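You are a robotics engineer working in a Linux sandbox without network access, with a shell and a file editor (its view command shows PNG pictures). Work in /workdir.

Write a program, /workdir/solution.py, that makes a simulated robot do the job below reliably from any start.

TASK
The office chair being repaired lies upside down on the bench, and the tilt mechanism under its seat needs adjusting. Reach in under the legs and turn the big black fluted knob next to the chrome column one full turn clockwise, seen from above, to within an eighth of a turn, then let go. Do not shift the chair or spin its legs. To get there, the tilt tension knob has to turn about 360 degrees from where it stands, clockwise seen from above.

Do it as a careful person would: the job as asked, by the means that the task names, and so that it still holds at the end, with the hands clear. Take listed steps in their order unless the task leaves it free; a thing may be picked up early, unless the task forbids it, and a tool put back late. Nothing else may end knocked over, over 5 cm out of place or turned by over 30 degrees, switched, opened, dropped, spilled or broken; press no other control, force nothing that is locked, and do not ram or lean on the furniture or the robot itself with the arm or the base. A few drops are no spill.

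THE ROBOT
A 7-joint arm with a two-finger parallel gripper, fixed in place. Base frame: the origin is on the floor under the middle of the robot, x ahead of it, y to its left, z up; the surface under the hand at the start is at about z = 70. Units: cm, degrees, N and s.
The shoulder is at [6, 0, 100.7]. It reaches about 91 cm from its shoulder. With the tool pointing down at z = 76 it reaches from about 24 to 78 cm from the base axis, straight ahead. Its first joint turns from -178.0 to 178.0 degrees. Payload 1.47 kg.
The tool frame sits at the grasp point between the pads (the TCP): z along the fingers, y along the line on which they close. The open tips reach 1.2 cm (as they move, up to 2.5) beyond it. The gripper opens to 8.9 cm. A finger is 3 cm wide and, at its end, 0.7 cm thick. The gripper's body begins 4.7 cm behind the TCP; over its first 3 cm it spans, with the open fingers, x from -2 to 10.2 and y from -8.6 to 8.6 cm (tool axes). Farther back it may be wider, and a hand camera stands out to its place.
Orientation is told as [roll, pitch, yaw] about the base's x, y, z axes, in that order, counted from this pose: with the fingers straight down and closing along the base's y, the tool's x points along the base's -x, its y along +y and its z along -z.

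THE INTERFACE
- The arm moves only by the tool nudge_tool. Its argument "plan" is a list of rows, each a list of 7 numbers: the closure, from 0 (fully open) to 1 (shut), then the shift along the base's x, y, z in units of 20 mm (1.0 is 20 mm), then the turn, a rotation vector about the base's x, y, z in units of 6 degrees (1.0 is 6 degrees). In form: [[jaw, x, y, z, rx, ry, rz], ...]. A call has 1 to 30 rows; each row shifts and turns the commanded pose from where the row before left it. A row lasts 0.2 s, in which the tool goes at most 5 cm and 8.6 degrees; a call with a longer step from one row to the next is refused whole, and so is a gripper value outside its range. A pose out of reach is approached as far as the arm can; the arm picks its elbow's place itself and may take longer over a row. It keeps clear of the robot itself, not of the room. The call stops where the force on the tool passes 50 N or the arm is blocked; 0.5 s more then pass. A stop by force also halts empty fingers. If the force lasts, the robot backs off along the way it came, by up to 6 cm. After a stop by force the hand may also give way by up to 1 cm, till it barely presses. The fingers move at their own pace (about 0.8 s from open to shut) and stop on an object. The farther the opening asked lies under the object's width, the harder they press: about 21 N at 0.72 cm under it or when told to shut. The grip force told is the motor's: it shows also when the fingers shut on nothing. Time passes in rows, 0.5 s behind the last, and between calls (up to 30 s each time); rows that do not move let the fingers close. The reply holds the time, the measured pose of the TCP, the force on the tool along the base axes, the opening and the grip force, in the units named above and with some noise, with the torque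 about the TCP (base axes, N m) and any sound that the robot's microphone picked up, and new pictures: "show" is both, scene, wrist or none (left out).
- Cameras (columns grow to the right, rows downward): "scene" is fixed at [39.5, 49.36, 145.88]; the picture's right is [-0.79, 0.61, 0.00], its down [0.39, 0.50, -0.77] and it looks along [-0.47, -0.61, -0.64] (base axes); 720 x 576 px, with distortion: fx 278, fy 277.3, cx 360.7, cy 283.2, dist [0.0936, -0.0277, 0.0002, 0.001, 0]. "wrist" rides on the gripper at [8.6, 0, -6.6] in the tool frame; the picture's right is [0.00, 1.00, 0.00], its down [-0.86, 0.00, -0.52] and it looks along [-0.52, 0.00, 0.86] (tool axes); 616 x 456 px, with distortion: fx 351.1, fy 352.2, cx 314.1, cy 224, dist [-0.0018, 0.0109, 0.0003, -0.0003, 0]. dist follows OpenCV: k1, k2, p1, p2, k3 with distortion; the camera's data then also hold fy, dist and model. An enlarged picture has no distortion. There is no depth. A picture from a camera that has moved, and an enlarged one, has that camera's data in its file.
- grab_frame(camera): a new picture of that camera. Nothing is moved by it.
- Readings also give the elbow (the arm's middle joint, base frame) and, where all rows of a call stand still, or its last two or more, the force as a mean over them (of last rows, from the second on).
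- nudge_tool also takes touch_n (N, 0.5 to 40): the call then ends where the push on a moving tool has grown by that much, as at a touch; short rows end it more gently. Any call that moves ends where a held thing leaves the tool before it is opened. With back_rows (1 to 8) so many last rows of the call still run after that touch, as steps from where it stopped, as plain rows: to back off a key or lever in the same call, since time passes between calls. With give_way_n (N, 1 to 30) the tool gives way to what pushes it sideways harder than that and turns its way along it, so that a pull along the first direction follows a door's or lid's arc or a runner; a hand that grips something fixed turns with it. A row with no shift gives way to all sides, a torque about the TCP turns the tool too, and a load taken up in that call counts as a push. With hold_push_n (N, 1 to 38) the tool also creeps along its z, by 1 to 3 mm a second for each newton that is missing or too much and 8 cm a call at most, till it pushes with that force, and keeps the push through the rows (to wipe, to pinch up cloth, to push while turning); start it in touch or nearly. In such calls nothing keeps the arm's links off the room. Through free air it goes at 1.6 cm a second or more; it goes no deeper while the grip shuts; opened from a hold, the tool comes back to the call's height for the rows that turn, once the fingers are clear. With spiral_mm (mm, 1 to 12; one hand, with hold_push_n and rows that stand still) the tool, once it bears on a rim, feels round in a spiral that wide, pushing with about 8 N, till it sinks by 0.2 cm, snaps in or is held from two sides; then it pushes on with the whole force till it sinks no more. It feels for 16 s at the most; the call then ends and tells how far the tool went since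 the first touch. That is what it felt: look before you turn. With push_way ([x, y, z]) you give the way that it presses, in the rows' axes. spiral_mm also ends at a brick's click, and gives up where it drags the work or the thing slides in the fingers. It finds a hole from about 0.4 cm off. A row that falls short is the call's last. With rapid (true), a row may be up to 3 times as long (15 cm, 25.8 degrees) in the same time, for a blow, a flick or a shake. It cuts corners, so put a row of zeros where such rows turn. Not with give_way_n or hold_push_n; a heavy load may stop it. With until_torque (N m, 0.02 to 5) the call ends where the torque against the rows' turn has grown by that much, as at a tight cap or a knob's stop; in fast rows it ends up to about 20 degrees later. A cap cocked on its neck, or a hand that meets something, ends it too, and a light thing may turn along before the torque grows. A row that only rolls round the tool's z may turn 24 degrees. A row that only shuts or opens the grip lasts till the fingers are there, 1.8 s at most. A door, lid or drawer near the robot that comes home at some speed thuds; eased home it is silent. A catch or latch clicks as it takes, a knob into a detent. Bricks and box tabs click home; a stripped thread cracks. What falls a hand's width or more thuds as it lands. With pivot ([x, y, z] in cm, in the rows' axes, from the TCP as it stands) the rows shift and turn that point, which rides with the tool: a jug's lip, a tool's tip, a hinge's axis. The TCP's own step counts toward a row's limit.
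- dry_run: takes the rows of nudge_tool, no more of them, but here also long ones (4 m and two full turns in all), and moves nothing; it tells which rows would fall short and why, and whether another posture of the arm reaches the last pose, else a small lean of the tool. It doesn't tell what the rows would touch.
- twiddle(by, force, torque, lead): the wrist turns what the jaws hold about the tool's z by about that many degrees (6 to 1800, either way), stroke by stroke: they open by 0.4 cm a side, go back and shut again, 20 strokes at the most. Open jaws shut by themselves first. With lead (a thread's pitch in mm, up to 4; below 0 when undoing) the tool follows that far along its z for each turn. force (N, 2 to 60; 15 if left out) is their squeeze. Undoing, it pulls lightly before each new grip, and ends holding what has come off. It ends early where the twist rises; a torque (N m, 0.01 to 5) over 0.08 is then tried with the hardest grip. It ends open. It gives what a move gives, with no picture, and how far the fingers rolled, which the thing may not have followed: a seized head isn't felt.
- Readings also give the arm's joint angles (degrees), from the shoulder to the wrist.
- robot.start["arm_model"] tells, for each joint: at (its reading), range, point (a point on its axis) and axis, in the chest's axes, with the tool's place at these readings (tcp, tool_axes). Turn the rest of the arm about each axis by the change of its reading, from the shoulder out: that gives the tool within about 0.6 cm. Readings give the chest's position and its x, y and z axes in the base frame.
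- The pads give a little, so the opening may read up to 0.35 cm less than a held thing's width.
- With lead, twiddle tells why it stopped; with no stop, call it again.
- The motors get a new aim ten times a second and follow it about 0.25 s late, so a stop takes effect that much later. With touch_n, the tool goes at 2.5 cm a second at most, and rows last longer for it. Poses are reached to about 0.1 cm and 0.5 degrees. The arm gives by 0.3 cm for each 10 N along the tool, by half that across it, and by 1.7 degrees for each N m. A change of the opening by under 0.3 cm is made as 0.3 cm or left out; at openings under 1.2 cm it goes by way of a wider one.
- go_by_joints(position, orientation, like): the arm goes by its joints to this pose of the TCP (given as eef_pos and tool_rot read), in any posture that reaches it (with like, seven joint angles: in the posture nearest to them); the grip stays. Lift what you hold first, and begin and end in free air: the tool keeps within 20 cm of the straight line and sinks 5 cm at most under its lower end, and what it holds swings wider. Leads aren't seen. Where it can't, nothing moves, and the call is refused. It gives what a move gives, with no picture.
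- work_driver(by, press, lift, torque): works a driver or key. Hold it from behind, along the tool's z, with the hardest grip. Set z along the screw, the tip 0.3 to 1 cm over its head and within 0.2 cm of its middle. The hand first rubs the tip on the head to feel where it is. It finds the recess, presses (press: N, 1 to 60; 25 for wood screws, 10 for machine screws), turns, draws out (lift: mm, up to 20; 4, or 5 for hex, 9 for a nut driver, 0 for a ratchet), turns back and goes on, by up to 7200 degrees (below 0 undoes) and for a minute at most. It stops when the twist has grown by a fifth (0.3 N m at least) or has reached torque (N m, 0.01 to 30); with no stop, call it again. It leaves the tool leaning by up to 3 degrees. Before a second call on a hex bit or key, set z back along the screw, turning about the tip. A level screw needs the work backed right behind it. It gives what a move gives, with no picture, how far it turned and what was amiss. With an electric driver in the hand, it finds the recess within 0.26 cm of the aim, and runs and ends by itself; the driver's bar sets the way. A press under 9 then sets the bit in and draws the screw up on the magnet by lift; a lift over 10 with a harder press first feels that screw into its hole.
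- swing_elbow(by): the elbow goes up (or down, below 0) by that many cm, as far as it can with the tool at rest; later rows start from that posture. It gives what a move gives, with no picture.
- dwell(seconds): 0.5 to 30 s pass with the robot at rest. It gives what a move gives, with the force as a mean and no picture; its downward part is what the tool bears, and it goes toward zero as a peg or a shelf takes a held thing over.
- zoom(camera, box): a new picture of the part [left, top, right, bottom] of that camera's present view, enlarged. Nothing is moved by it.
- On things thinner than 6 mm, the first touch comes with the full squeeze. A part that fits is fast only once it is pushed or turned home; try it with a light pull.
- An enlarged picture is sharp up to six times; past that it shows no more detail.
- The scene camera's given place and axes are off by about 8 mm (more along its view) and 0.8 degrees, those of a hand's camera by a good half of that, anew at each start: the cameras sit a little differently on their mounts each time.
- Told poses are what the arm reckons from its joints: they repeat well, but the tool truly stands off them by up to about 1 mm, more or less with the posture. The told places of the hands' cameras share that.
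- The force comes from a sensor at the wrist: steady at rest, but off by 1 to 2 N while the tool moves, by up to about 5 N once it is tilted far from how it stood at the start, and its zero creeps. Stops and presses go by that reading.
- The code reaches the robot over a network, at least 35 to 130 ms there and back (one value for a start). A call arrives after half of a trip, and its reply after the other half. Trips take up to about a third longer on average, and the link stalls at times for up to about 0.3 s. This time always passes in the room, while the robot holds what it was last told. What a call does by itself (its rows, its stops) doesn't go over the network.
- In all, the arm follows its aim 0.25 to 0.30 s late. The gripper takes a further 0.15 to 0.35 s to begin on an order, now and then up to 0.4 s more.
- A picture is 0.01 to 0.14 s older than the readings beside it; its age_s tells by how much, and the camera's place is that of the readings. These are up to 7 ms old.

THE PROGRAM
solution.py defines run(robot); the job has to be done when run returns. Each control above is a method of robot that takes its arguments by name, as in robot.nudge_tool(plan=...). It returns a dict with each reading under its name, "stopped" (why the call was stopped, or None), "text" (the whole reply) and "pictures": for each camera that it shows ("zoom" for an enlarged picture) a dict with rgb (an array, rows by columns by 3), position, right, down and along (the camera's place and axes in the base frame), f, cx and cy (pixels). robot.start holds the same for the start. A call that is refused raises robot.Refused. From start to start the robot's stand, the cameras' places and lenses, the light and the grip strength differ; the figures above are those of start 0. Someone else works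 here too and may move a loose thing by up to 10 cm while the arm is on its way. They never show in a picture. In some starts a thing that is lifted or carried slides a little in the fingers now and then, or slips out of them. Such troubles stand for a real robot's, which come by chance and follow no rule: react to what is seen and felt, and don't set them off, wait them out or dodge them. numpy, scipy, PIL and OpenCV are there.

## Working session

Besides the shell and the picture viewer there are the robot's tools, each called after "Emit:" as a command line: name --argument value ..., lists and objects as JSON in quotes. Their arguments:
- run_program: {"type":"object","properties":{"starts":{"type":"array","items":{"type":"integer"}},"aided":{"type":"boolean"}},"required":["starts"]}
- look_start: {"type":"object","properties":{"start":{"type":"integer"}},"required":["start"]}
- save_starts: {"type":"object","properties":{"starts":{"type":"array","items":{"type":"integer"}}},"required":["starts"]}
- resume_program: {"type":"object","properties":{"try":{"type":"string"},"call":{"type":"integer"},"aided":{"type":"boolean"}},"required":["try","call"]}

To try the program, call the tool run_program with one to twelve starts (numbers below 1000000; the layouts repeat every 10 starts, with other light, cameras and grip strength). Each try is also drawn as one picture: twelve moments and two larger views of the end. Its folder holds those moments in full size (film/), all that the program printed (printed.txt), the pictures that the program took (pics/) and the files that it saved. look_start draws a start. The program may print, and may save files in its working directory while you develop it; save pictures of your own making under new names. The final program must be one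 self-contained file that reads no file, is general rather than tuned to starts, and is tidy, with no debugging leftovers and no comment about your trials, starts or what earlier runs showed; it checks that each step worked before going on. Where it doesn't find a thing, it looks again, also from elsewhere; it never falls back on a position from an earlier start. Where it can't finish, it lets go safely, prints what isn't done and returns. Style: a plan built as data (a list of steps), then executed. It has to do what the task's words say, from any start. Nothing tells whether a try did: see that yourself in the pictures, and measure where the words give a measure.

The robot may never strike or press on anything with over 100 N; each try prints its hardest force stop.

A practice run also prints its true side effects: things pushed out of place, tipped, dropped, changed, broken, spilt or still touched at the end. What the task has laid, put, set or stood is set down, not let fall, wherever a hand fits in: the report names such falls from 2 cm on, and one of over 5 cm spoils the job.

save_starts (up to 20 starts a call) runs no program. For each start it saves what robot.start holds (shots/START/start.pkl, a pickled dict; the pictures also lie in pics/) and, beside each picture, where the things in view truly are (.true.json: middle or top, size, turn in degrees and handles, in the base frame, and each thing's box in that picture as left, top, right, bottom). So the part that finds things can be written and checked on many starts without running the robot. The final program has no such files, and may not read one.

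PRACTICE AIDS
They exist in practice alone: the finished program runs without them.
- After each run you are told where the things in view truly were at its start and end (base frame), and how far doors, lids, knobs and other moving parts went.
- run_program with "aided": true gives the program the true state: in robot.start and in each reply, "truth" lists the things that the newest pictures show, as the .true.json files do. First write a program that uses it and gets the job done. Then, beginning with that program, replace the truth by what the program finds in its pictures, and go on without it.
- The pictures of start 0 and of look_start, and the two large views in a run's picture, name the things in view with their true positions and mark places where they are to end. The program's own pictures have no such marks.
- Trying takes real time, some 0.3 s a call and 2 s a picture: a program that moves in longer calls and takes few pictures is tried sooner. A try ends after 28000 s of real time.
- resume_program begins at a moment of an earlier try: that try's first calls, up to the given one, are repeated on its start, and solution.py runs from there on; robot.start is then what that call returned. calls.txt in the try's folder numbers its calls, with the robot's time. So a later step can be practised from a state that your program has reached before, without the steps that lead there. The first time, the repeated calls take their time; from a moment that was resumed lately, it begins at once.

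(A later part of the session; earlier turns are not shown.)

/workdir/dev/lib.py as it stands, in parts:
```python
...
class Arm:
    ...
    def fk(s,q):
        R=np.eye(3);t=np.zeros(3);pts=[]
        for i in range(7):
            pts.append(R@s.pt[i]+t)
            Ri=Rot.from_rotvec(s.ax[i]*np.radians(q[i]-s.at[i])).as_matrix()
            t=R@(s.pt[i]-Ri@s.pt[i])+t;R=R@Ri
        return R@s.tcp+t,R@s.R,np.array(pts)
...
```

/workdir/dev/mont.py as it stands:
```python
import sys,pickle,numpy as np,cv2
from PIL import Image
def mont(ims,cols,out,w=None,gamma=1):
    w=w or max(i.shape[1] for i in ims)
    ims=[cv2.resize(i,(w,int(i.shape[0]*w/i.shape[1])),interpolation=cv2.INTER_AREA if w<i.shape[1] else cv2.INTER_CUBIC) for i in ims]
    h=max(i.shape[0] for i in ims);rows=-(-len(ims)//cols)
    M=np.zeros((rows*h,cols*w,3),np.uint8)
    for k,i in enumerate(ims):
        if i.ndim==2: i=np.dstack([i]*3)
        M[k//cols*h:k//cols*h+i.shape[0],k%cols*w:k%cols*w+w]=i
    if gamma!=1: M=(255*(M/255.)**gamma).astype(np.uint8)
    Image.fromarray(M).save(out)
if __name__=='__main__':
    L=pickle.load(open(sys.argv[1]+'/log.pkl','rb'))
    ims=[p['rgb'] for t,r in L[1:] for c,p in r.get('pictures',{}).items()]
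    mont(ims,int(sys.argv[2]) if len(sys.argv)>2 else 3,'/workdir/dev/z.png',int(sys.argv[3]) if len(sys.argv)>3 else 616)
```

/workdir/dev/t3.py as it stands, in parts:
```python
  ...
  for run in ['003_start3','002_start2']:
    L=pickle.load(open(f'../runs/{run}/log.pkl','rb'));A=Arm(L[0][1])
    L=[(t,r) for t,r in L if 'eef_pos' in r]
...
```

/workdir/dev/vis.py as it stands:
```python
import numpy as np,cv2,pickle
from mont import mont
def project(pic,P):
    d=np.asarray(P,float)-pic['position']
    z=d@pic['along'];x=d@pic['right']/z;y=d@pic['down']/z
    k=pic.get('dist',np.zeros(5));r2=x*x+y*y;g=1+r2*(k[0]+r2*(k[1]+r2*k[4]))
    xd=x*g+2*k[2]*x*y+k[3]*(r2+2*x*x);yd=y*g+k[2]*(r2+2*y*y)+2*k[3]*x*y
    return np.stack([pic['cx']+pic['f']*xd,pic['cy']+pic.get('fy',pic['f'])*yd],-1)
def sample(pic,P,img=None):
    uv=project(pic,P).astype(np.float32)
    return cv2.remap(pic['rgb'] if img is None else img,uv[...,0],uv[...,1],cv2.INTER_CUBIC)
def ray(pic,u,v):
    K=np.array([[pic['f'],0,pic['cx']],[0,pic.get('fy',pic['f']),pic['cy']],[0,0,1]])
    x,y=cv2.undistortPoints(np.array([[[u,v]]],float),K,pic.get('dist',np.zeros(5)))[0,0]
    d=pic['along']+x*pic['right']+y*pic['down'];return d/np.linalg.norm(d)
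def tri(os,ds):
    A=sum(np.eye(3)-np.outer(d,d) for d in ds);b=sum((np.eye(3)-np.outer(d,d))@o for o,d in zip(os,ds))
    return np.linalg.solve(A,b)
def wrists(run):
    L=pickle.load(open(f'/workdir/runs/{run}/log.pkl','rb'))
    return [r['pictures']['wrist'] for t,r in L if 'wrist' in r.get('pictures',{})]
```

Emit:
run_program --starts '[1,5,6,19]' --aided true

```text
start 1: the program crashed; ended at 2 s after 3 calls; force stops 0; side effects: none; picture: runs/005_start1/film.png
truly, at the start (base frame, cm): tilt tension knob middle [83.5, 4.7, 86.4], turned to 720.0 degrees (shut 0.0, open 2160.0); third castor wheel middle [59.2, 3.7, 124.5], turned to -0.0 degrees (shut 0.0, open 360.0); castor middle [59.2, 4.0, 122.9], turned -90.0 degrees; worn castor middle [69.1, -27.4, 122.9], turned -90.0 degrees; worn castor wheel middle [69.1, -27.7, 124.5], turned to -0.0 degrees (shut 0.0, open 360.0)
truly, at the end (base frame, cm): tilt tension knob middle [83.5, 4.7, 86.4], turned to 720.0 degrees (shut 0.0, open 2160.0); lever paddle middle [53.9, -46.3, 70.7], turned -70.0 degrees
truly, parts that move: tilt tension knob turns from 0 (shut) to 2160 (open) degrees: 720 at the start, 720 to 720 on the way, 720 at the end; third castor wheel turns from 0 (shut) to 360 (open) degrees: -0 at the start, -0 to -0 on the way, -0 at the end; worn castor wheel turns from 0 (shut) to 360 (open) degrees: -0 at the start, -0 to -0 on the way, -0 at the end
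Traceback (most recent call last):
  File "solution.py", line 72, in run
    posture(qm);b.pic('sc','scene');posture([q[0],-2,az0-q[0],171,0,-64,0])
                                    ~~~~~~~^^^^^^^^^^^^^^^^^^^^^^^^^^^^^^^^
  File "solution.py", line 69, in posture
    p,R,_=b.arm.fk(q);b.rec('joints',robot.go_by_joints(position=p.tolist(),orientation=rpy(R),like=[float(v) for v in q]))
                                     ~~~~~~~~~~~~~~~~~~^^^^^^^^^^^^^^^^^^^^^^^^^^^^^^^^^^^^^^^^^^^^^^^^^^^^^^^^^^^^^^^^^^^
Refused: it found no way there; nothing moved

start 5: the program crashed; ended at 2 s after 3 calls; force stops 0; side effects: none; picture: runs/005_start5/film.png
truly, at the start (base frame, cm): tilt tension knob middle [83.5, -0.3, 86.4], turned to 720.0 degrees (shut 0.0, open 2160.0); castor middle [59.2, -1.0, 122.9], turned -90.0 degrees; third castor wheel middle [59.2, -1.3, 124.5], turned to -0.0 degrees (shut 0.0, open 360.0); worn castor middle [69.1, -32.4, 122.9], turned -90.0 degrees; worn castor wheel middle [69.1, -32.7, 124.5], turned to -0.0 degrees (shut 0.0, open 360.0); gas lift column middle [85.8, -8.5, 109.0], slid to 6.92 (shut 0.0, open 10.0); five-star base middle [85.8, -8.5, 116.8], turned to -0.0 degrees (shut 0.0, open 360.0)
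truly, at the end (base frame, cm): tilt tension knob middle [83.5, -0.3, 86.4], turned to 720.0 degrees (shut 0.0, open 2160.0); lever paddle middle [53.9, -51.3, 70.7], turned -70.0 degrees
truly, parts that move: tilt tension knob turns from 0 (shut) to 2160 (open) degrees: 720 at the start, 720 to 720 on the way, 720 at the end; third castor wheel turns from 0 (shut) to 360 (open) degrees: -0 at the start, -0 to -0 on the way, -0 at the end; worn castor wheel turns from 0 (shut) to 360 (open) degrees: -0 at the start, -0 to -0 on the way, -0 at the end; gas lift column slides from 0 (shut) to 100 (open) mm: 69.2 at the start, 69.2 to 69.2 on the way, 69.2 at the end; five-star base turns from 0 (shut) to 360 (open) degrees: -0 at the start, -0 to -0 on the way, -0 at the end
Traceback (most recent call last):
  File "solution.py", line 72, in run
    posture(qm);b.pic('sc','scene');posture([q[0],-2,az0-q[0],171,0,-64,0])
                                    ~~~~~~~^^^^^^^^^^^^^^^^^^^^^^^^^^^^^^^^
  File "solution.py", line 69, in posture
    p,R,_=b.arm.fk(q);b.rec('joints',robot.go_by_joints(position=p.tolist(),orientation=rpy(R),like=[float(v) for v in q]))
                                     ~~~~~~~~~~~~~~~~~~^^^^^^^^^^^^^^^^^^^^^^^^^^^^^^^^^^^^^^^^^^^^^^^^^^^^^^^^^^^^^^^^^^^
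Refused: it found no way there; nothing moved

start 6: the program crashed; ended at 18 s after 18 calls; force stops 0; side effects: none; picture: runs/005_start6/film.png
truly, at the start (base frame, cm): tilt tension knob middle [58.9, -66.3, 86.4], turned to 720.0 degrees (shut 0.0, open 2160.0); third castor wheel middle [41.0, -49.9, 124.5], turned to -0.0 degrees (shut 0.0, open 360.0); castor middle [41.2, -49.6, 122.9], turned -135.0 degrees
truly, at the end (base frame, cm): tilt tension knob middle [58.9, -66.3, 86.4], turned to 720.0 degrees (shut 0.0, open 2160.0); top tool cabinet drawer middle [39.4, 72.0, 86.3], slid to 0.0 (shut 0.0, open 37.5); spare battery catch middle [42.5, 74.5, 99.0], slid to -0.0 (shut 0.0, open 0.4)
truly, parts that move: tilt tension knob turns from 0 (shut) to 2160 (open) degrees: 720 at the start, 720 to 720 on the way, 720 at the end; third castor wheel turns from 0 (shut) to 360 (open) degrees: -0 at the start, -0 to -0 on the way, -0 at the end; tool drawer slides from 0 (shut) to 330 (open) mm: 0 at the start, 0 to 0 on the way, 0 at the end; top tool cabinet drawer slides from 0 (shut) to 375 (open) mm: 0 at the start, 0 to 0 on the way, 0 at the end; spare battery catch slides from 0 (shut) to 4 (open) mm: -0 at the start, -0 to -0 on the way, -0 at the end; second tool cabinet drawer slides from 0 (shut) to 375 (open) mm: 0 at the start, 0 to 0 on the way, 0 at the end
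Traceback (most recent call last):
  File "solution.py", line 84, in run
    survey(az,'s0')
    ~~~~~~^^^^^^^^^
  File "solution.py", line 75, in survey
    posture([a,-2,0,171,0,-64,0])
    ~~~~~~~^^^^^^^^^^^^^^^^^^^^^^
  File "solution.py", line 69, in posture
    p,R,_=b.arm.fk(q);b.rec('joints',robot.go_by_joints(position=p.tolist(),orientation=rpy(R),like=[float(v) for v in q]))
                                     ~~~~~~~~~~~~~~~~~~^^^^^^^^^^^^^^^^^^^^^^^^^^^^^^^^^^^^^^^^^^^^^^^^^^^^^^^^^^^^^^^^^^^
Refused: it found no way there; nothing moved

start 19: the program ran to its end; ended at 62 s after 41 calls; force stops 0; side effects: none; picture: runs/005_start19/film.png
truly, at the start (base frame, cm): tilt tension knob middle [83.5, 4.7, 86.4], turned to 720.0 degrees (shut 0.0, open 2160.0); castor middle [59.2, 4.0, 122.9], turned -90.0 degrees; third castor wheel middle [59.2, 3.7, 124.5], turned to -0.0 degrees (shut 0.0, open 360.0)
truly, at the end (base frame, cm): tilt tension knob middle [83.5, 4.7, 86.4], turned to 792.9 degrees (shut 0.0, open 2160.0); gas lift socket middle [85.0, -0.7, 84.9], turned to -0.0 degrees (shut 0.0, open 12.0); near left plate screw middle [75.7, 4.6, 76.7], turned -74.0 degrees; lever keeper screw middle [81.6, -6.4, 79.2], turned to 0.0 degrees (shut 0.0, open 1080.0); keeper screw thread middle [81.9, -6.3, 79.2], slid to 0.0 (shut 0.0, open 0.2); tilt mechanism middle [85.7, -3.0, 79.3], turned -74.0 degrees; keeper tab washer middle [81.9, -6.1, 78.9], turned to -0.0 degrees (shut 0.0, open 180.0); upturned chair seat middle [82.1, -2.1, 73.5], turned -74.0 degrees; near right plate screw middle [81.0, -14.7, 76.7], turned -74.0 degrees; gas lift column middle [85.8, -3.5, 109.0], slid to 6.94 (shut 0.0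, open 10.0); five-star base middle [85.8, -3.5, 116.8], turned to -0.0 degrees (shut 0.0, open 360.0); castor middle [59.2, 4.0, 122.9], turned -90.0 degrees; third castor wheel middle [59.2, 3.7, 124.5], turned to 0.0 degrees (shut 0.0, open 360.0); height lever rod middle [71.1, -32.7, 70.8], turned -103.0 degrees; castor middle [86.0, 23.1, 122.9], turned -90.0 degrees; fourth castor wheel middle [86.0, 22.8, 124.5], turned to 0.0 degrees (shut 0.0, open 360.0)
truly, parts that move: tilt tension knob turns from 0 (shut) to 2160 (open) degrees: 720 at the start, 719.8 to 792.9 on the way, 792.9 at the end; third castor wheel turns from 0 (shut) to 360 (open) degrees: -0 at the start, -0 to -0 on the way, 0 at the end; tool drawer slides from 0 (shut) to 330 (open) mm: 0 at the start, 0 to 0 on the way, 0 at the end; worn castor wheel turns from 0 (shut) to 360 (open) degrees: -0 at the start, -0 to -0 on the way, -0 at the end; gas lift column slides from 0 (shut) to 100 (open) mm: 69.2 at the start, 69.2 to 69.4 on the way, 69.4 at the end; lever keeper screw turns from 0 (shut) to 1080 (open) degrees: 0 at the start, 0 to 0 on the way, 0 at the end; keeper tab washer turns from 0 (shut) to 180 (open) degrees: -0 at the start, -0 to -0 on the way, -0 at the end; gas lift socket turns from 0 (shut) to 12 (open) degrees: -0 at the start, -0 to -0 on the way, -0 at the end
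```

```bash
cd /workdir; ls runs; cut -c1-210 runs/005_start1/trace.txt
```

```text
002_start0
002_start2
003_start3
004_start3
005_start1
005_start19
005_start5
005_start6
joints 1.8 [32.23, -21.22, 95.17] [-3.0, -4.8, -23.9] F [0.1, 0.0, 0.1] M [0.0, 0.02, 0.0] 8.9 0.1 [-84.5, -39.8, 41.2, 147.0, 27.8, 62.0, 142.0] [7.89, 16.02, 125.69] None [720.0]
   wanted [-85.8 -40.8  42.5 147.   28.7  62.3 141.4]
```

```bash
cd /workdir; cut -c1-210 runs/005_start5/trace.txt; echo; cut -c1-210 runs/005_start6/trace.txt; echo;  tail -22 runs/005_start19/trace.txt | cut -c1-220;  python3 dev/mont.py runs/005_start19 5 380
```

```text
joints 1.9 [31.3, -23.44, 93.47] [-6.3, -3.4, -21.6] F [0.2, 0.5, 0.4] M [-0.07, 0.04, -0.01] 8.89 0.0 [-96.2, -42.6, 50.8, 147.4, 32.7, 60.1, 133.5] [11.89, 16.9, 124.5] None [720.0]
   wanted [-97.9 -43.8  52.3 147.   34.   61.1 132.7]

joints 1.9 [2.56, -34.68, 90.43] [0.0, 0.1, 0.3] F [-0.1, 0.1, 0.2] M [-0.01, -0.02, 0.0] 8.88 0.1 [-92.4, -18.9, -3.1, 146.9, -1.4, 52.0, 85.3] [5.91, 4.48, 130.09] None [720.0]
   wanted [-95.7 -19.    0.  147.   -0.1  51.9  84.2]
joints 5.1 [1.57, -43.88, 98.91] [0.7, 75.1, 84.9] F [0.3, -0.4, -0.2] M [0.02, -0.01, -0.04] 8.88 0.0 [-95.1, -1.8, -0.5, 171.1, 0.2, -64.4, -0.2] [5.6, -4.31, 130.09] None [720.0]
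   wanted [-95.7   -2.    -0.03 171.     0.   -64.     0.  ]
joints 5.9 [1.57, -43.9, 98.93] [0.5, 75.1, 84.7] F [0.4, -0.2, -0.2] M [0.01, -0.01, -0.05] 8.88 0.1 [-95.1, -1.7, -0.5, 171.0, 0.2, -64.4, -0.2] [5.6, -4.31, 130.09] None [720.0]
   wanted [-95.73  -2.     0.   171.     0.   -64.     0.  ]
joints 8.2 [24.11, -40.29, 98.91] [0.6, 75.1, 114.6] F [0.2, -0.1, 0.0] M [0.06, -0.03, 0.0] 8.88 0.1 [-77.0, -1.8, 11.3, 171.0, 0.2, -64.3, 0.2] [7.99, -3.91, 130.1] None [720.0]
   wanted [-65.73  -2.     0.   171.     0.   -64.     0.  ]
joints 10.1 [41.82, -25.84, 98.94] [1.0, 75.0, 145.0] F [-0.1, -0.1, -0.1] M [0.06, -0.09, 0.04] 8.88 0.0 [-33.8, -1.9, -1.7, 171.0, 0.7, -64.2, -0.5] [9.5, -2.5, 130.19] None [720.0]
   wanted [-35.73  -2.     0.   171.     0.   -64.     0.  ]
joints 11.6 [49.89, -4.38, 98.95] [1.0, 75.0, 175.0] F [-0.2, 0.1, 0.1] M [0.08, -0.08, 0.02] 8.88 0.0 [-17.8, -2.1, 12.5, 171.1, 0.6, -64.1, 0.1] [10.2, -0.18, 130.22] None [720.0]
   wanted [ -5.73  -2.     0.   171.     0.   -64.     0.  ]
joints 14.2 [46.27, 18.12, 98.95] [1.1, 75.0, -154.5] F [-0.2, 0.0, 0.2] M [0.05, -0.08, 0.02] 8.88 0.0 [19.5, -1.9, 4.5, 171.0, -0.3, -64.2, -0.1] [9.9, 1.8, 130.21] None [720.0]
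   wanted [ 24.27  -2.     0.   171.     0.   -64.     0.  ]
joints 15.8 [31.79, 35.85, 98.96] [-0.5, 74.8, -126.2] F [0.0, -0.1, 0.2] M [0.03, -0.06, 0.05] 8.88 0.2 [34.1, -2.4, 20.0, 171.1, -0.5, -63.6, 1.1] [8.1, 3.6, 130.19] None [720.0]
   wanted [ 54.27  -2.     0.   171.     0.   -64.     0.  ]
joints 17.7 [10.42, 43.95, 99.02] [-0.4, 74.9, -96.3] F [0.1, 0.0, 0.0] M [0.04, -0.07, 0.06] 8.88 0.0 [79.2, -2.3, 5.2, 171.0, 0.2, -63.6, 0.3] [6.29, 4.01, 130.2] None [720.0]
   wanted [ 84.27  -2.     0.   171.     0.   -64.     0.  ]

joints 23.1 [50.08, 2.76, 99.07] [-0.1, 75.0, -176.7] F [0.2, -0.3, 0.6] M [0.02, 0.1, 0.05] 8.88 0.1 [22.1, -2.4, -18.1, 171.0, 0.8, -63.8, -0.9] [10.09, -0.11, 130.21] None [720.0]
   wanted [  3.47  -2.     0.   171.     0.   -64.     0.  ]
ap 24.6 [59.61, 3.24, 93.32] [-0.2, 75.0, -176.7] F [0.1, -0.3, 0.2] M [0.03, 0.05, 0.05] 8.88 0.1 [19.1, 24.3, -17.1, 150.3, -1.9, -68.8, 7.4] [22.18, 4.0, 125.38] None [720.0]
ap 26.9 [69.46, 3.78, 90.4] [-0.1, 68.2, -176.6] F [0.1, -0.1, 0.7] M [0.0, 0.1, 0.03] 8.88 0.0 [16.0, 33.0, -15.4, 130.0, -4.7, -50.6, 10.5] [25.8, 4.2, 122.52] None [720.0]
ap 28.3 [76.56, 4.24, 88.4] [0.3, 49.9, -176.4] F [-0.4, 0.0, 0.3] M [0.0, 0.0, 0.01] 8.88 0.0 [6.4, 34.4, -6.5, 110.0, -15.9, -14.8, 16.5] [26.8, 1.69, 121.89] None [720.0]
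in 31.4 [82.58, 4.66, 87.13] [0.3, 49.9, -176.4] F [-0.4, 0.3, 0.6] M [-0.03, 0.02, -0.03] 8.88 0.1 [2.8, 45.1, -1.9, 92.8, -15.9, -8.2, 15.4] [30.41, 0.99, 117.68] None [720.0]
back 33.7 [82.85, 5.22, 87.32] [0.0, 50.2, 146.2] F [-0.1, -0.3, 0.7] M [0.06, 0.05, 0.04] 8.88 0.0 [44.1, 61.7, -51.4, 81.5, 6.0, 17.8, 54.7] [28.51, 16.1, 111.69] None [720.0]
back 36.2 [82.63, 4.72, 87.23] [-0.1, 50.0, -173.9] F [-0.1, 0.1, 0.3] M [0.0, 0.01, 0.01] 8.88 0.0 [-2.5, 45.4, 4.4, 92.7, -17.0, -8.1, 10.9] [30.5, -0.7, 117.61] None [720.0]
shut 38.3 [82.61, 4.64, 87.23] [-0.1, 50.0, -174.0] F [-0.4, -0.9, 0.5] M [0.19, 0.17, 0.26] 6.11 21.2 [-2.4, 45.4, 4.2, 92.6, -16.9, -8.0, 10.9] [30.5, -0.7, 117.61] None [719.8]
turn 40.5 [82.78, 5.22, 87.27] [-0.5, 49.7, 146.1] F [-2.7, -2.3, 1.8] M [0.24, -0.09, 0.14] 6.08 19.9 [43.5, 61.0, -50.5, 81.9, 5.8, 17.4, 54.2] [28.5, 15.79, 112.01] None [758.3]
open 42.0 [82.86, 5.32, 87.18] [-0.5, 49.7, 145.6] F [-0.3, -0.4, 0.1] M [0.04, -0.02, 0.08] 8.88 0.0 [43.7, 61.5, -50.8, 81.3, 5.9, 18.2, 54.9] [28.59, 15.9, 111.8] None [758.6]
back 44.2 [82.51, 4.75, 87.26] [-0.1, 50.1, -173.7] F [-0.3, -0.4, -0.3] M [0.04, -0.05, 0.05] 8.83 0.0 [-2.6, 45.2, 4.5, 93.0, -17.4, -8.2, 11.1] [30.49, -0.71, 117.63] None [758.6]
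shut 46.2 [82.54, 4.64, 87.22] [-0.1, 50.1, -173.9] F [0.7, -2.8, 0.5] M [0.16, 0.14, 0.22] 6.21 20.5 [-2.7, 45.3, 4.5, 92.9, -17.3, -8.2, 11.1] [30.49, -0.71, 117.63] None [758.4]
turn 47.8 [82.62, 5.01, 87.3] [-0.6, 49.9, 161.1] F [-2.3, -4.1, 1.4] M [0.26, 0.04, 0.22] 6.21 20.9 [35.0, 52.5, -37.8, 90.0, 3.2, 1.6, 36.7] [28.99, 12.12, 115.31] None [783.0]
open 49.2 [82.62, 5.12, 87.2] [-0.4, 49.8, 161.0] F [-0.2, -0.2, 0.1] M [0.03, -0.01, 0.04] 8.88 0.2 [35.3, 52.8, -38.1, 89.7, 3.3, 2.1, 37.0] [29.02, 12.3, 115.1] None [783.4]
back 51.6 [82.59, 4.8, 87.19] [-0.4, 50.0, -174.1] F [0.0, -0.2, 0.8] M [0.02, 0.09, 0.05] 8.88 0.0 [-2.6, 45.3, 4.7, 92.8, -16.0, -8.1, 9.9] [30.49, -0.69, 117.6] None [783.4]
shut 53.5 [82.6, 4.63, 87.21] [-0.2, 50.1, -174.3] F [1.3, -2.6, 0.5] M [-0.13, -0.11, -0.24] 6.16 20.6 [-2.1, 45.3, 4.0, 92.9, -15.7, -8.2, 10.2] [30.5, -0.5, 117.59] None [783.3]
turn 54.6 [82.61, 4.78, 87.24] [-0.4, 50.0, 176.1] F [0.8, -4.0, 1.2] M [-0.04, 0.11, 0.18] 6.16 21.0 [15.1, 45.8, -14.9, 93.0, -6.2, -7.2, 19.7] [30.09, 5.11, 117.49] None [792.7]
open 57.0 [82.55, 4.68, 87.24] [-0.4, 50.0, 175.9] F [-0.1, -0.4, 0.4] M [0.04, 0.04, 0.05] 8.88 0.0 [15.3, 45.8, -15.2, 93.2, -6.0, -7.3, 19.8] [30.0, 5.21, 117.5] None [792.9]
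back 58.2 [82.63, 4.68, 87.24] [0.2, 49.8, -173.9] F [-0.4, -0.6, 0.1] M [0.05, -0.03, 0.07] 8.88 0.1 [-1.8, 45.2, 3.8, 92.7, -15.4, -7.8, 9.8] [30.5, -0.4, 117.58] None [792.9]
back 59.8 [82.65, 4.71, 87.22] [-0.1, 49.7, -176.4] F [-0.3, -0.2, 0.0] M [0.02, -0.03, 0.02] 8.88 0.0 [2.1, 45.1, -0.6, 92.8, -13.2, -7.8, 12.2] [30.4, 0.88, 117.7] None [792.9]
out 61.8 [76.44, 4.37, 88.3] [-0.1, 50.0, -176.5] F [-0.5, -0.3, -0.1] M [0.03, -0.05, 0.05] 8.88 0.1 [5.3, 34.3, -4.5, 110.5, -12.5, -15.2, 12.8] [26.79, 1.49, 121.98] None [792.9]
```

View /workdir/dev/z.png

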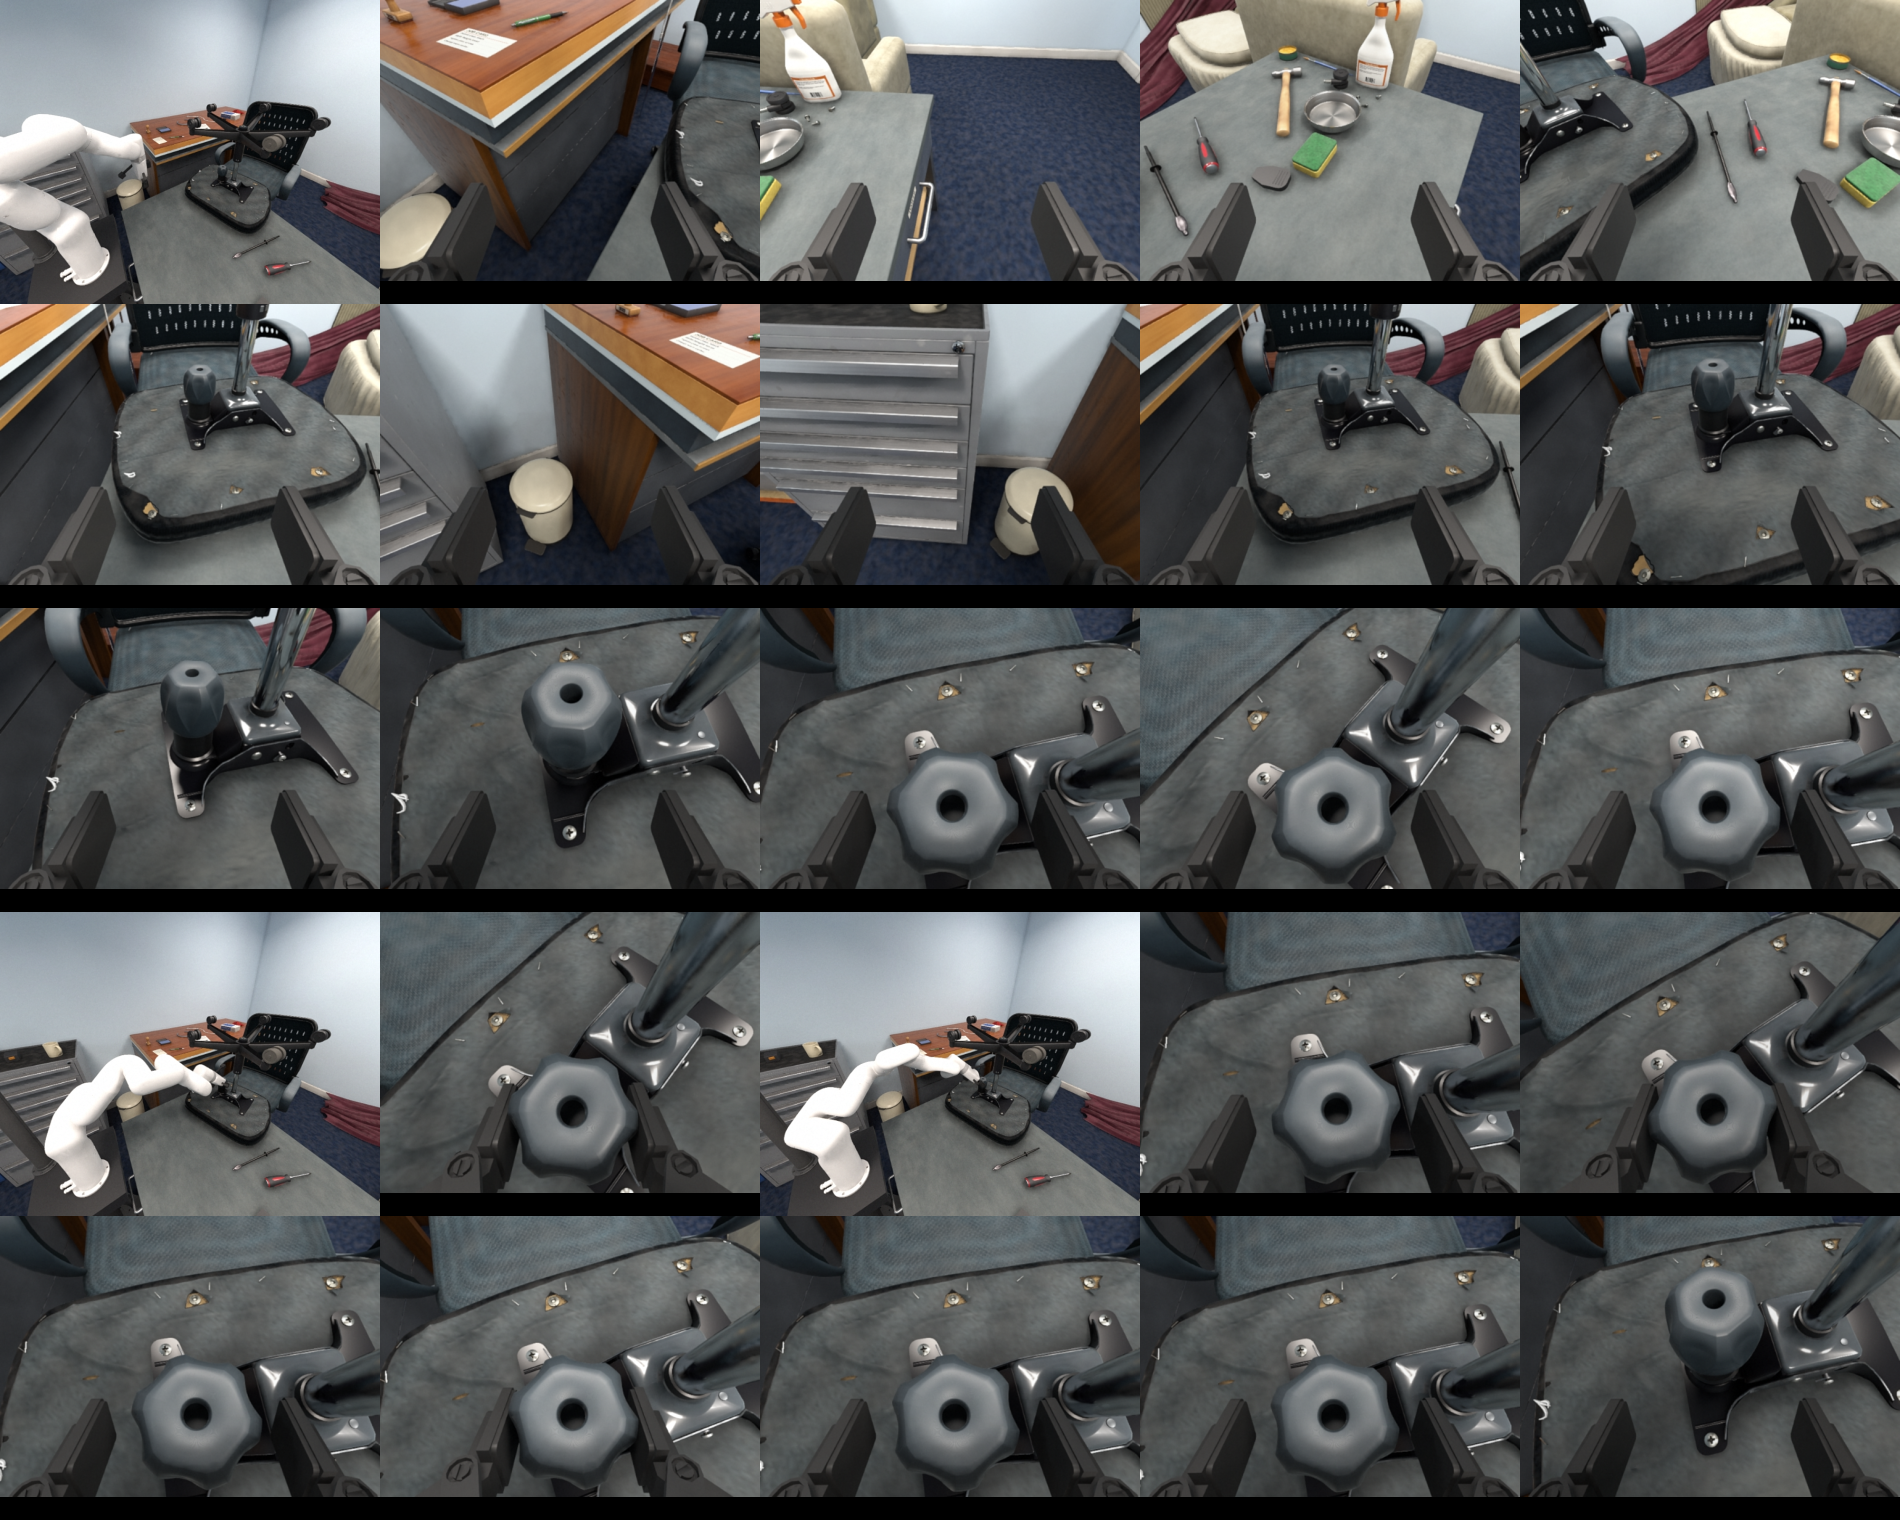

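```bash
cd /workdir/dev; cat > t9.py <<'E'
from t3 import *
np.set_printoptions(precision=0,suppress=True,linewidth=200)
for s in range(20):
    d=pickle.load(open(f'../shots/{s}/start.pkl','rb'));A=Arm(d)
    v=np.array(d['eef_pos'])-[6,0,0];az=np.degrees(np.arctan2(v[1],v[0]))
    q=np.array(d['joint angles'])
    qm=q.copy();qm[1]=min(q[1],-19);qm[3]=147;qm[5]+=q[1]+q[3]-qm[1]-qm[3]
    q1=np.array([q[0],-2,az-q[0],171,0,-64,0])
    P=np.array([A.fk(qm+(q1-qm)*t)[0] for t in np.linspace(0,1,11)])
    u=(P[-1]-P[0]);u/=np.linalg.norm(u);dev=np.linalg.norm(np.cross(P-P[0],u),axis=1).max()
    print(s,P[:,2],'dip',round(min(P[0,2],P[-1,2])-P[:,2].min(),1),'dev',round(dev,1))
E
python3 t9.py
```

```text
0 [90. 90. 89. 89. 90. 90. 92. 93. 95. 97. 99.] dip 1.3 dev 7.2
1 [95. 93. 92. 91. 90. 90. 90. 91. 92. 95. 98.] dip 5.4 dev 11.4
2 [90. 89. 88. 88. 88. 88. 89. 91. 93. 95. 98.] dip 2.1 dev 8.4
3 [90. 90. 89. 89. 90. 90. 92. 93. 95. 97. 99.] dip 1.3 dev 7.2
4 [90. 90. 89. 89. 90. 90. 92. 93. 95. 97. 99.] dip 1.3 dev 7.2
5 [93. 92. 91. 90. 89. 89. 89. 90. 92. 94. 98.] dip 4.3 dev 10.4
6 [90. 90. 89. 89. 90. 90. 92. 93. 95. 97. 99.] dip 1.3 dev 7.2
7 [98. 96. 95. 94. 94. 94. 94. 95. 96. 97. 99.] dip 4.3 dev 8.6
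8 [96. 94. 93. 92. 92. 92. 92. 93. 94. 96. 98.] dip 4.1 dev 11.2
9 [90. 90. 89. 89. 90. 90. 92. 93. 95. 97. 99.] dip 1.3 dev 7.2
10 [90. 90. 89. 89. 89. 90. 91. 93. 95. 97. 99.] dip 1.4 dev 7.2
11 [93. 91. 91. 90. 90. 91. 91. 93. 94. 96. 98.] dip 2.5 dev 9.2
12 [92. 91. 90. 90. 90. 90. 91. 92. 94. 96. 98.] dip 2.3 dev 9.0
13 [90. 89. 89. 89. 89. 90. 91. 93. 95. 97. 99.] dip 1.4 dev 7.2
14 [97. 95. 94. 93. 93. 93. 94. 94. 96. 97. 99.] dip 3.7 dev 7.7
15 [90. 89. 89. 89. 89. 90. 91. 93. 95. 97. 99.] dip 1.3 dev 7.3
16 [90. 89. 89. 89. 89. 90. 91. 93. 95. 97. 99.] dip 1.3 dev 7.3
17 [90. 90. 89. 89. 90. 90. 92. 93. 95. 97. 99.] dip 1.4 dev 7.2
18 [95. 93. 92. 91. 90. 89. 90. 90. 92. 94. 98.] dip 5.6 dev 11.7
19 [90. 90. 89. 89. 90. 90. 92. 93. 95. 97. 99.] dip 1.3 dev 7.2
```

```bash
cd /workdir/dev; cat > det.py <<'E'
import numpy as np,cv2
HOLE_RADIUS=0.65;FACE_RADIUS=1.6;CELL=0.13
def project(picture, points):
    d = points - picture["position"]
    depth = np.maximum(d @ picture["along"], 1e-3)
    x, y = d @ picture["right"] / depth, d @ picture["down"] / depth
    k1, k2, p1, p2, k3 = picture.get("dist", np.zeros(5))
    r2 = np.minimum(x * x + y * y, 4.0)
    gain = 1 + r2 * (k1 + r2 * (k2 + r2 * k3))
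    u = picture["cx"] + picture["f"] * (x * gain + 2 * p1 * x * y + p2 * (r2 + 2 * x * x))
    v = picture["cy"] + picture.get("fy", picture["f"]) * (y * gain + p1 * (r2 + 2 * y * y) + 2 * p2 * x * y)
    return u.astype(np.float32), v.astype(np.float32)
def sample(picture, points, blur=0.7):
    grey = cv2.GaussianBlur(picture["rgb"].astype(np.float32).mean(axis=2), (0, 0), blur)
    u, v = project(picture, points)
    seen = (u >= 0) & (v >= 0) & (u <= grey.shape[1] - 1) & (v <= grey.shape[0] - 1)
    return cv2.remap(grey, u, v, cv2.INTER_LINEAR, borderMode=cv2.BORDER_REPLICATE), seen
def hole_match(view, cell):
    n = int(FACE_RADIUS / cell)
    radius = cell * np.hypot(*np.mgrid[-n:n + 1, -n:n + 1])
    disc = (radius <= FACE_RADIUS) / np.sum(radius <= FACE_RADIUS)
    face = np.clip((radius - HOLE_RADIUS) / 0.3 + 0.5, 0, 1)
    face -= np.sum(disc * face)
    face /= np.sqrt(np.sum(disc * face ** 2))
    mean = cv2.filter2D(view, -1, disc)
    spread = cv2.filter2D(view * view, -1, disc) - mean ** 2
    return cv2.filter2D(view, -1, disc * face) / np.sqrt(np.maximum(spread, 0) + (0.03 * mean + 0.5) ** 2)
def spot(picture, centre, half, heights, cell=CELL, blur=0.5):
    steps = np.arange(-half, half + cell / 2, cell)
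    gx, gy = np.meshgrid(centre[0] + steps, centre[1] + steps)
    out=[]
    for z in heights:
        pts = np.dstack([gx, gy, np.full_like(gx, z)])
        view, seen = sample(picture, pts, blur)
        m = np.where(seen, hole_match(view, cell), 0)
        pk=(m==cv2.dilate(m,np.ones((15,15))))&(m>0.5)
        out+=[(float(m[i,j]),pts[i,j]) for i,j in zip(*np.nonzero(pk))]
    return sorted(out,key=lambda t:-t[0])
E
cat > t10.py <<'E'
from det import *
import pickle,glob,time,sys
from mont import mont
np.set_printoptions(precision=1,suppress=True,linewidth=200)
crops=[]
for run in sys.argv[1:]:
    L=pickle.load(open(f'../runs/{run}/log.pkl','rb'))
    K=[np.array(x['centre']) for t,r in L for x in r.get('truth',[]) if 'knob' in x['name']][0]+[0,0,3.6]
    for t,r in L[1:]:
        if t not in('pan','s0','ap','in','move') or 'wrist' not in r.get('pictures',{}):continue
        p=r['pictures']['wrist'];a=p['along']*[1,1,0];a/=np.linalg.norm(a)
        t0=time.time()
        c=spot(p,p['position']+a*30,32,p['position'][2]-np.geomspace(7,34,17))
        def ang(P): 
            a=P-p['position'];b=K-p['position'];return np.degrees(np.arccos(min(1,a@b/np.linalg.norm(a)/np.linalg.norm(b))))
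        tr=[x for x in c if ang(x[1])<3];fa=[x for x in c if ang(x[1])>=3]
        print(run,t,'true',(round(tr[0][0],2),tr[0][1]-K) if tr else None,'false',(round(fa[0][0],2),fa[0][1]) if fa else None,round(time.time()-t0,1))
        if fa and fa[0][0]>.7:
            u,v=project(p,fa[0][1]);im=cv2.getRectSubPix(p['rgb'],(60,60),(float(u),float(v)));im=cv2.resize(im,(180,180));cv2.putText(im,'%.2f'%fa[0][0],(0,15),0,.5,(255,255,0));crops.append(im)
mont(crops,8,'z.png')
E
python3 t10.py 002_start2 004_start3 005_start6 005_start19
```

```text
002_start2 s0 true (0.96, array([-0. , -0.3,  0.3])) false (0.68, array([ 70.2, -32.2,  78.2])) 1.0
002_start2 move true (0.95, array([-0.4, -0.4,  0.2])) false (0.87, array([85.3, 31.7, 98.6])) 1.0
002_start2 move true (0.95, array([ 2. , -0.3, -0.8])) false (0.71, array([104.1, -32.4,  76.6])) 0.8
002_start2 move true (0.95, array([ 0.4, -0.6,  0. ])) false (0.91, array([84.8, 37.8, 99.3])) 0.8
002_start2 move true (0.94, array([-1.3, -0.9,  0.8])) false (0.72, array([ 88.1, -12.1,  77. ])) 0.8
002_start2 move true (0.95, array([-0.4, -0.2,  0.4])) false (0.67, array([ 95.4, -18.1,  70.4])) 0.8
002_start2 move true (0.95, array([-0.1, -0.2,  0.3])) false (0.63, array([78.3,  7. , 89. ])) 0.8
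002_start2 move true (0.95, array([-0.5, -0.2,  0.7])) false (0.69, array([ 97.6, -10. ,  86.7])) 0.8
004_start3 s0 true (0.94, array([ 2.1, -1.7, -1.7])) false (0.69, array([ 57.3, -86.6,  81.2])) 0.9
004_start3 move true (0.96, array([ 1. , -0.6, -1.2])) false (0.86, array([  40. , -101.9,   79.8])) 0.8
004_start3 move true (0.96, array([ 0.3, -0.1, -1.4])) false (0.93, array([ 60. , -67.3,  87.4])) 0.9
004_start3 move true (0.96, array([ 0. ,  0.2, -0.5])) false (0.72, array([ 78.4, -81.7,  64.9])) 0.8
004_start3 move true (0.94, array([ 0.1,  0.1, -1.7])) false (0.69, array([ 45.7, -78.3,  74.8])) 0.8
004_start3 move true (0.95, array([ 0.3, -0.2, -1.3])) false (0.69, array([  59.6, -111.2,   72.3])) 0.8
005_start6 pan true None false (0.9, array([  30.9, -101.7,   75. ])) 0.8
005_start6 pan true (0.93, array([0.4, 1.3, 0.2])) false (0.69, array([ 56.2, -80.5,  75. ])) 0.8
005_start6 pan true (0.95, array([ 1.7, -3.4, -1.8])) false (0.69, array([58.8, -9.2, 78.2])) 0.8
005_start6 pan true None false (0.72, array([107.6, -34.4,  88.3])) 0.8
005_start6 pan true None false (0.88, array([62.1, 60.6, 88.2])) 0.8
005_start6 pan true None false (0.73, array([ 40.5,  37.4, 101.3])) 0.8
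005_start6 pan true None false (0.78, array([ 45. , 101.6,  83.8])) 0.8
005_start19 pan true None false (0.77, array([95.8, 30.6, 86.1])) 0.8
005_start19 pan true None false (0.84, array([ 43.6, -74.1,  75. ])) 0.8
005_start19 pan true None false (0.84, array([ 46.8, -73.5,  75. ])) 0.8
005_start19 pan true None false (0.74, array([ 64.8, -28.3,  83.7])) 0.8
005_start19 pan true (0.95, array([ 2.4,  0.2, -1.8])) false (0.63, array([81.2, -2.2, 86.1])) 0.8
005_start19 pan true None false (0.79, array([68.2, 57.6, 93.6])) 0.8
005_start19 pan true None false (0.78, array([  1.8,  59.8, 100.5])) 0.8
005_start19 s0 true (0.94, array([ 2.2,  0.1, -1.6])) false (0.65, array([95.2, 36.3, 96.4])) 0.8
005_start19 ap true (0.96, array([ 0. ,  0.1, -0.6])) false (0.66, array([117.4, -11.6,  72.5])) 0.8
005_start19 ap true (0.95, array([ 1.6,  0.1, -1.8])) false (0.64, array([116.2,  -0.4,  66.9])) 0.8
005_start19 ap true (0.95, array([ 0.2,  0.1, -1.1])) false (0.65, array([108.5,   7.8,  65.2])) 0.8
005_start19 in true (0.95, array([ 0.4,  0. , -2.4])) false (0.69, array([106.9,   7.7,  64. ])) 0.8
```

View /workdir/dev/z.png

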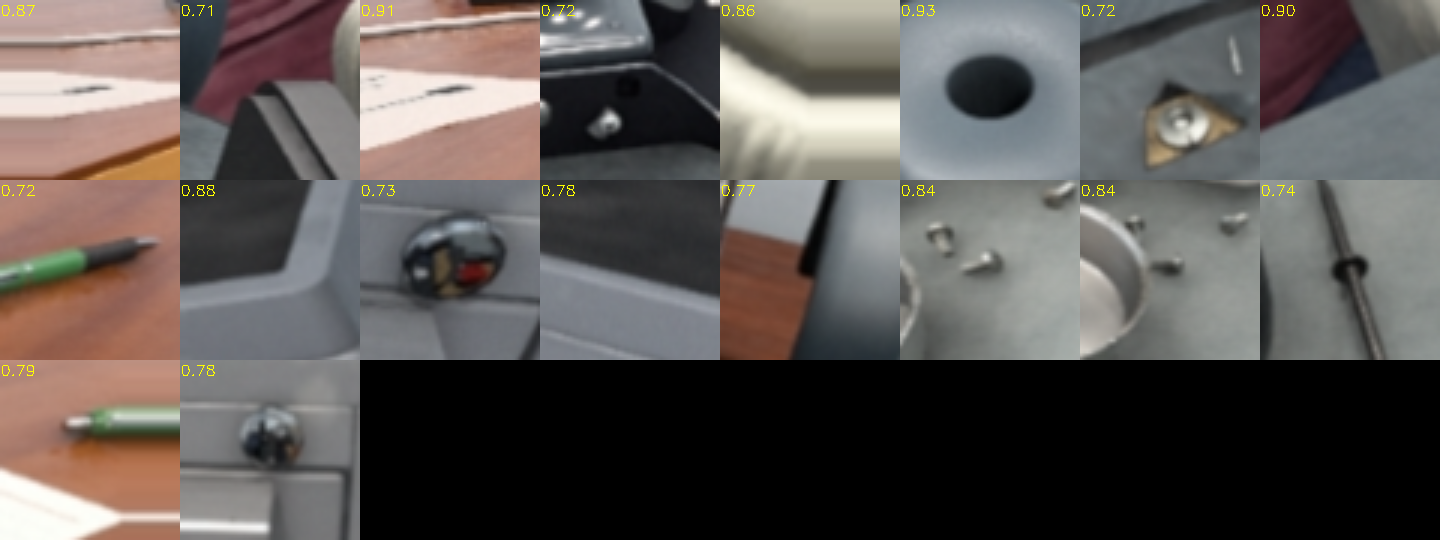

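```bash
cd /workdir/dev; cat > t11.py <<'E'
from det import *
import pickle,sys
from mont import mont
from vis import tri
np.set_printoptions(precision=2,suppress=True,linewidth=200)
def unit(a): a=np.radians(a);return np.stack([np.cos(a),np.sin(a),0*a],-1)
def fine(p,P):
    c=spot(p,P,3,P[2]+(p['position'][2]-P[2])*np.linspace(-.25,.15,21),cell=.04,blur=.7)
    return c[0]
def column(pics,top,R=1.45):
    g=np.arange(-13,13.01,.2);X,Y=np.meshgrid(g,g);ok=(np.hypot(X,Y)>5.5)&(np.hypot(X,Y)<13)
    C=top+np.c_[X[ok],Y[ok],0*X[ok]]
    zs=np.linspace(-4,5,16)[None,:,None]*np.array([0,0,1.])
    tot=[]
    for p in pics:
        d=(C-p['position'])*[1,1,0];n=np.linalg.norm(d,axis=1,keepdims=True);d/=n
        s=np.c_[-d[:,1],d[:,0],0*n];s=s*n/np.sqrt(np.maximum(n*n-R*R,1))
        sc=[]
        for sg in (-1,1):
            a,sa=sample(p,(C+sg*s*(R-.2))[:,None]+zs);b,sb=sample(p,(C+sg*s*(R+.2))[:,None]+zs)
            w=sa&sb;e=np.minimum(abs(a-b)/(a+b+10),.2)
            sc.append((e*w).sum(1)/np.maximum(w.sum(1),6))
        tot.append(np.sqrt(sc[0]*sc[1]))
    tot=np.mean(tot,0);M=np.zeros_like(X);M[ok]=tot
    i=tot.argmax();far=np.linalg.norm(C-C[i],axis=1)>2.5
    return C[i],tot[i],tot[far].max(),M
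ims=[]
for run in sys.argv[1:]:
    L=pickle.load(open(f'../runs/{run}/log.pkl','rb'))
    K=[np.array(x['centre']) for t,r in L for x in r.get('truth',[]) if 'knob' in x['name']][0]+[0,0,3.6]
    Ct=[np.array(x['centre']) for t,r in L for x in r.get('truth',[]) if 'lift column' in x['name']][0]
    P=[r['pictures']['wrist'] for t,r in L[1:] if t in('s0','ap','in','move') and 'wrist' in r.get('pictures',{})]
    if run.startswith('002'): P=[P[0]]+P[5:]
    P=P[:5]
    F=[fine(p,K) for p in P]
    for f,p in zip(F,P): print('  ',round(f[0],2),f[1]-K,'drop',p['position'][2]-K[2])
    ds=[(f[1]-p['position'])/np.linalg.norm(f[1]-p['position']) for f,p in zip(F,P)]
    for n in range(2,len(P)+1): T=tri([p['position'] for p in P[:n]],ds[:n]);print(run,n,T-K)
    print('  size ratio',[round(float(np.linalg.norm(f[1]-p['position'])/np.linalg.norm(T-p['position'])),3) for f,p in zip(F,P)])
    for n in (1,2,3,4):
        c,s,s2,M=column(P[:n],T);print('  col',n,(c-Ct)[:2],round(s,3),round(s2,3));ims.append((np.clip(M/.18,0,1)*255).astype(np.uint8))
mont(ims,8,'z.png',200)
E
python3 t11.py 002_start2 002_start0 004_start3 005_start19
```

```text
   0.96 [ 0.08 -0.32  0.19] drop 19.049999999999997
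   0.97 [ 3.   -0.28 -1.29] drop 14.36
   0.97 [ 3.   -0.24 -1.94] drop 12.959999999999994
   0.96 [-0.24 -0.24  0.36] drop 12.159999999999997
002_start2 2 [ 46.02  -0.8  -22.16]
002_start2 3 [-0.24 -0.26  0.31]
002_start2 4 [-0.16 -0.26  0.27]
  size ratio [1.006, 1.109, 1.174, 0.992]
  col 1 [ 5.74 -1.46] 0.196 0.17
  col 2 [ 4.34 -1.46] 0.18 0.165
  col 3 [-0.06 -0.46] 0.155 0.151
  col 4 [-0.06 -0.46] 0.153 0.135
   0.95 [ 0.84 -0.84 -0.95] drop 19.08
   0.96 [ 1.12 -1.2  -1.3 ] drop 14.39
   0.97 [ 0.44 -0.56 -0.92] drop 13.120000000000005
   0.97 [ 0.08 -0.2  -0.61] drop 12.14
002_start0 2 [ 0.01  0.2  -0.39]
002_start0 3 [ 0.2  -0.11 -0.55]
002_start0 4 [ 0.11 -0.07 -0.51]
  size ratio [1.023, 1.052, 1.031, 1.008]
  col 1 [ 1.71 -2.67] 0.18 0.18
  col 2 [ 0.31 -0.27] 0.17 0.166
  col 3 [ 0.31 -0.27] 0.161 0.14
  col 4 [0.11 0.13] 0.151 0.125
   0.95 [ 1.48 -1.04 -1.33] drop 19.060000000000002
   0.97 [ 3.   -3.   -2.93] drop 12.739999999999995
   0.97 [ 0.32 -0.12 -1.31] drop 10.099999999999994
   0.97 [ 0.12  0.16 -0.8 ] drop 8.909999999999997
   0.95 [ 0.08  0.08 -1.62] drop 7.709999999999994
004_start3 2 [-0.4   1.2  -0.06]
004_start3 3 [-0.22  0.84 -0.25]
004_start3 4 [ 0.09  0.4  -0.55]
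004_start3 5 [ 0.16  0.24 -0.68]
  size ratio [1.039, 1.17, 1.046, 1.012, 1.112]
  col 1 [ 3.16 -4.56] 0.17 0.167
  col 2 [-0.04  1.24] 0.145 0.138
  col 3 [0.16 0.64] 0.14 0.12
  col 4 [0.16 0.24] 0.132 0.12
   0.96 [ 3.    0.28 -2.1 ] drop 19.099999999999994
   0.96 [ 1.12  0.16 -1.2 ] drop 13.340000000000003
   0.96 [ 0.4   0.08 -0.98] drop 10.870000000000005
   0.96 [ 0.    0.04 -0.83] drop 9.25
   0.96 [ 0.32  0.08 -2.  ] drop 7.989999999999995
005_start19 2 [ 4.56  0.38 -2.92]
005_start19 3 [-0.59  0.04 -0.29]
005_start19 4 [-0.23  0.05 -0.49]
005_start19 5 [ 0.13  0.07 -0.73]
  size ratio [1.075, 1.035, 1.017, 1.001, 1.146]
  col 1 [-12.17   0.87] 0.149 0.149
  col 2 [ 3.03 -0.33] 0.154 0.144
  col 3 [0.43 0.07] 0.14 0.128
  col 4 [0.43 0.07] 0.135 0.123
```

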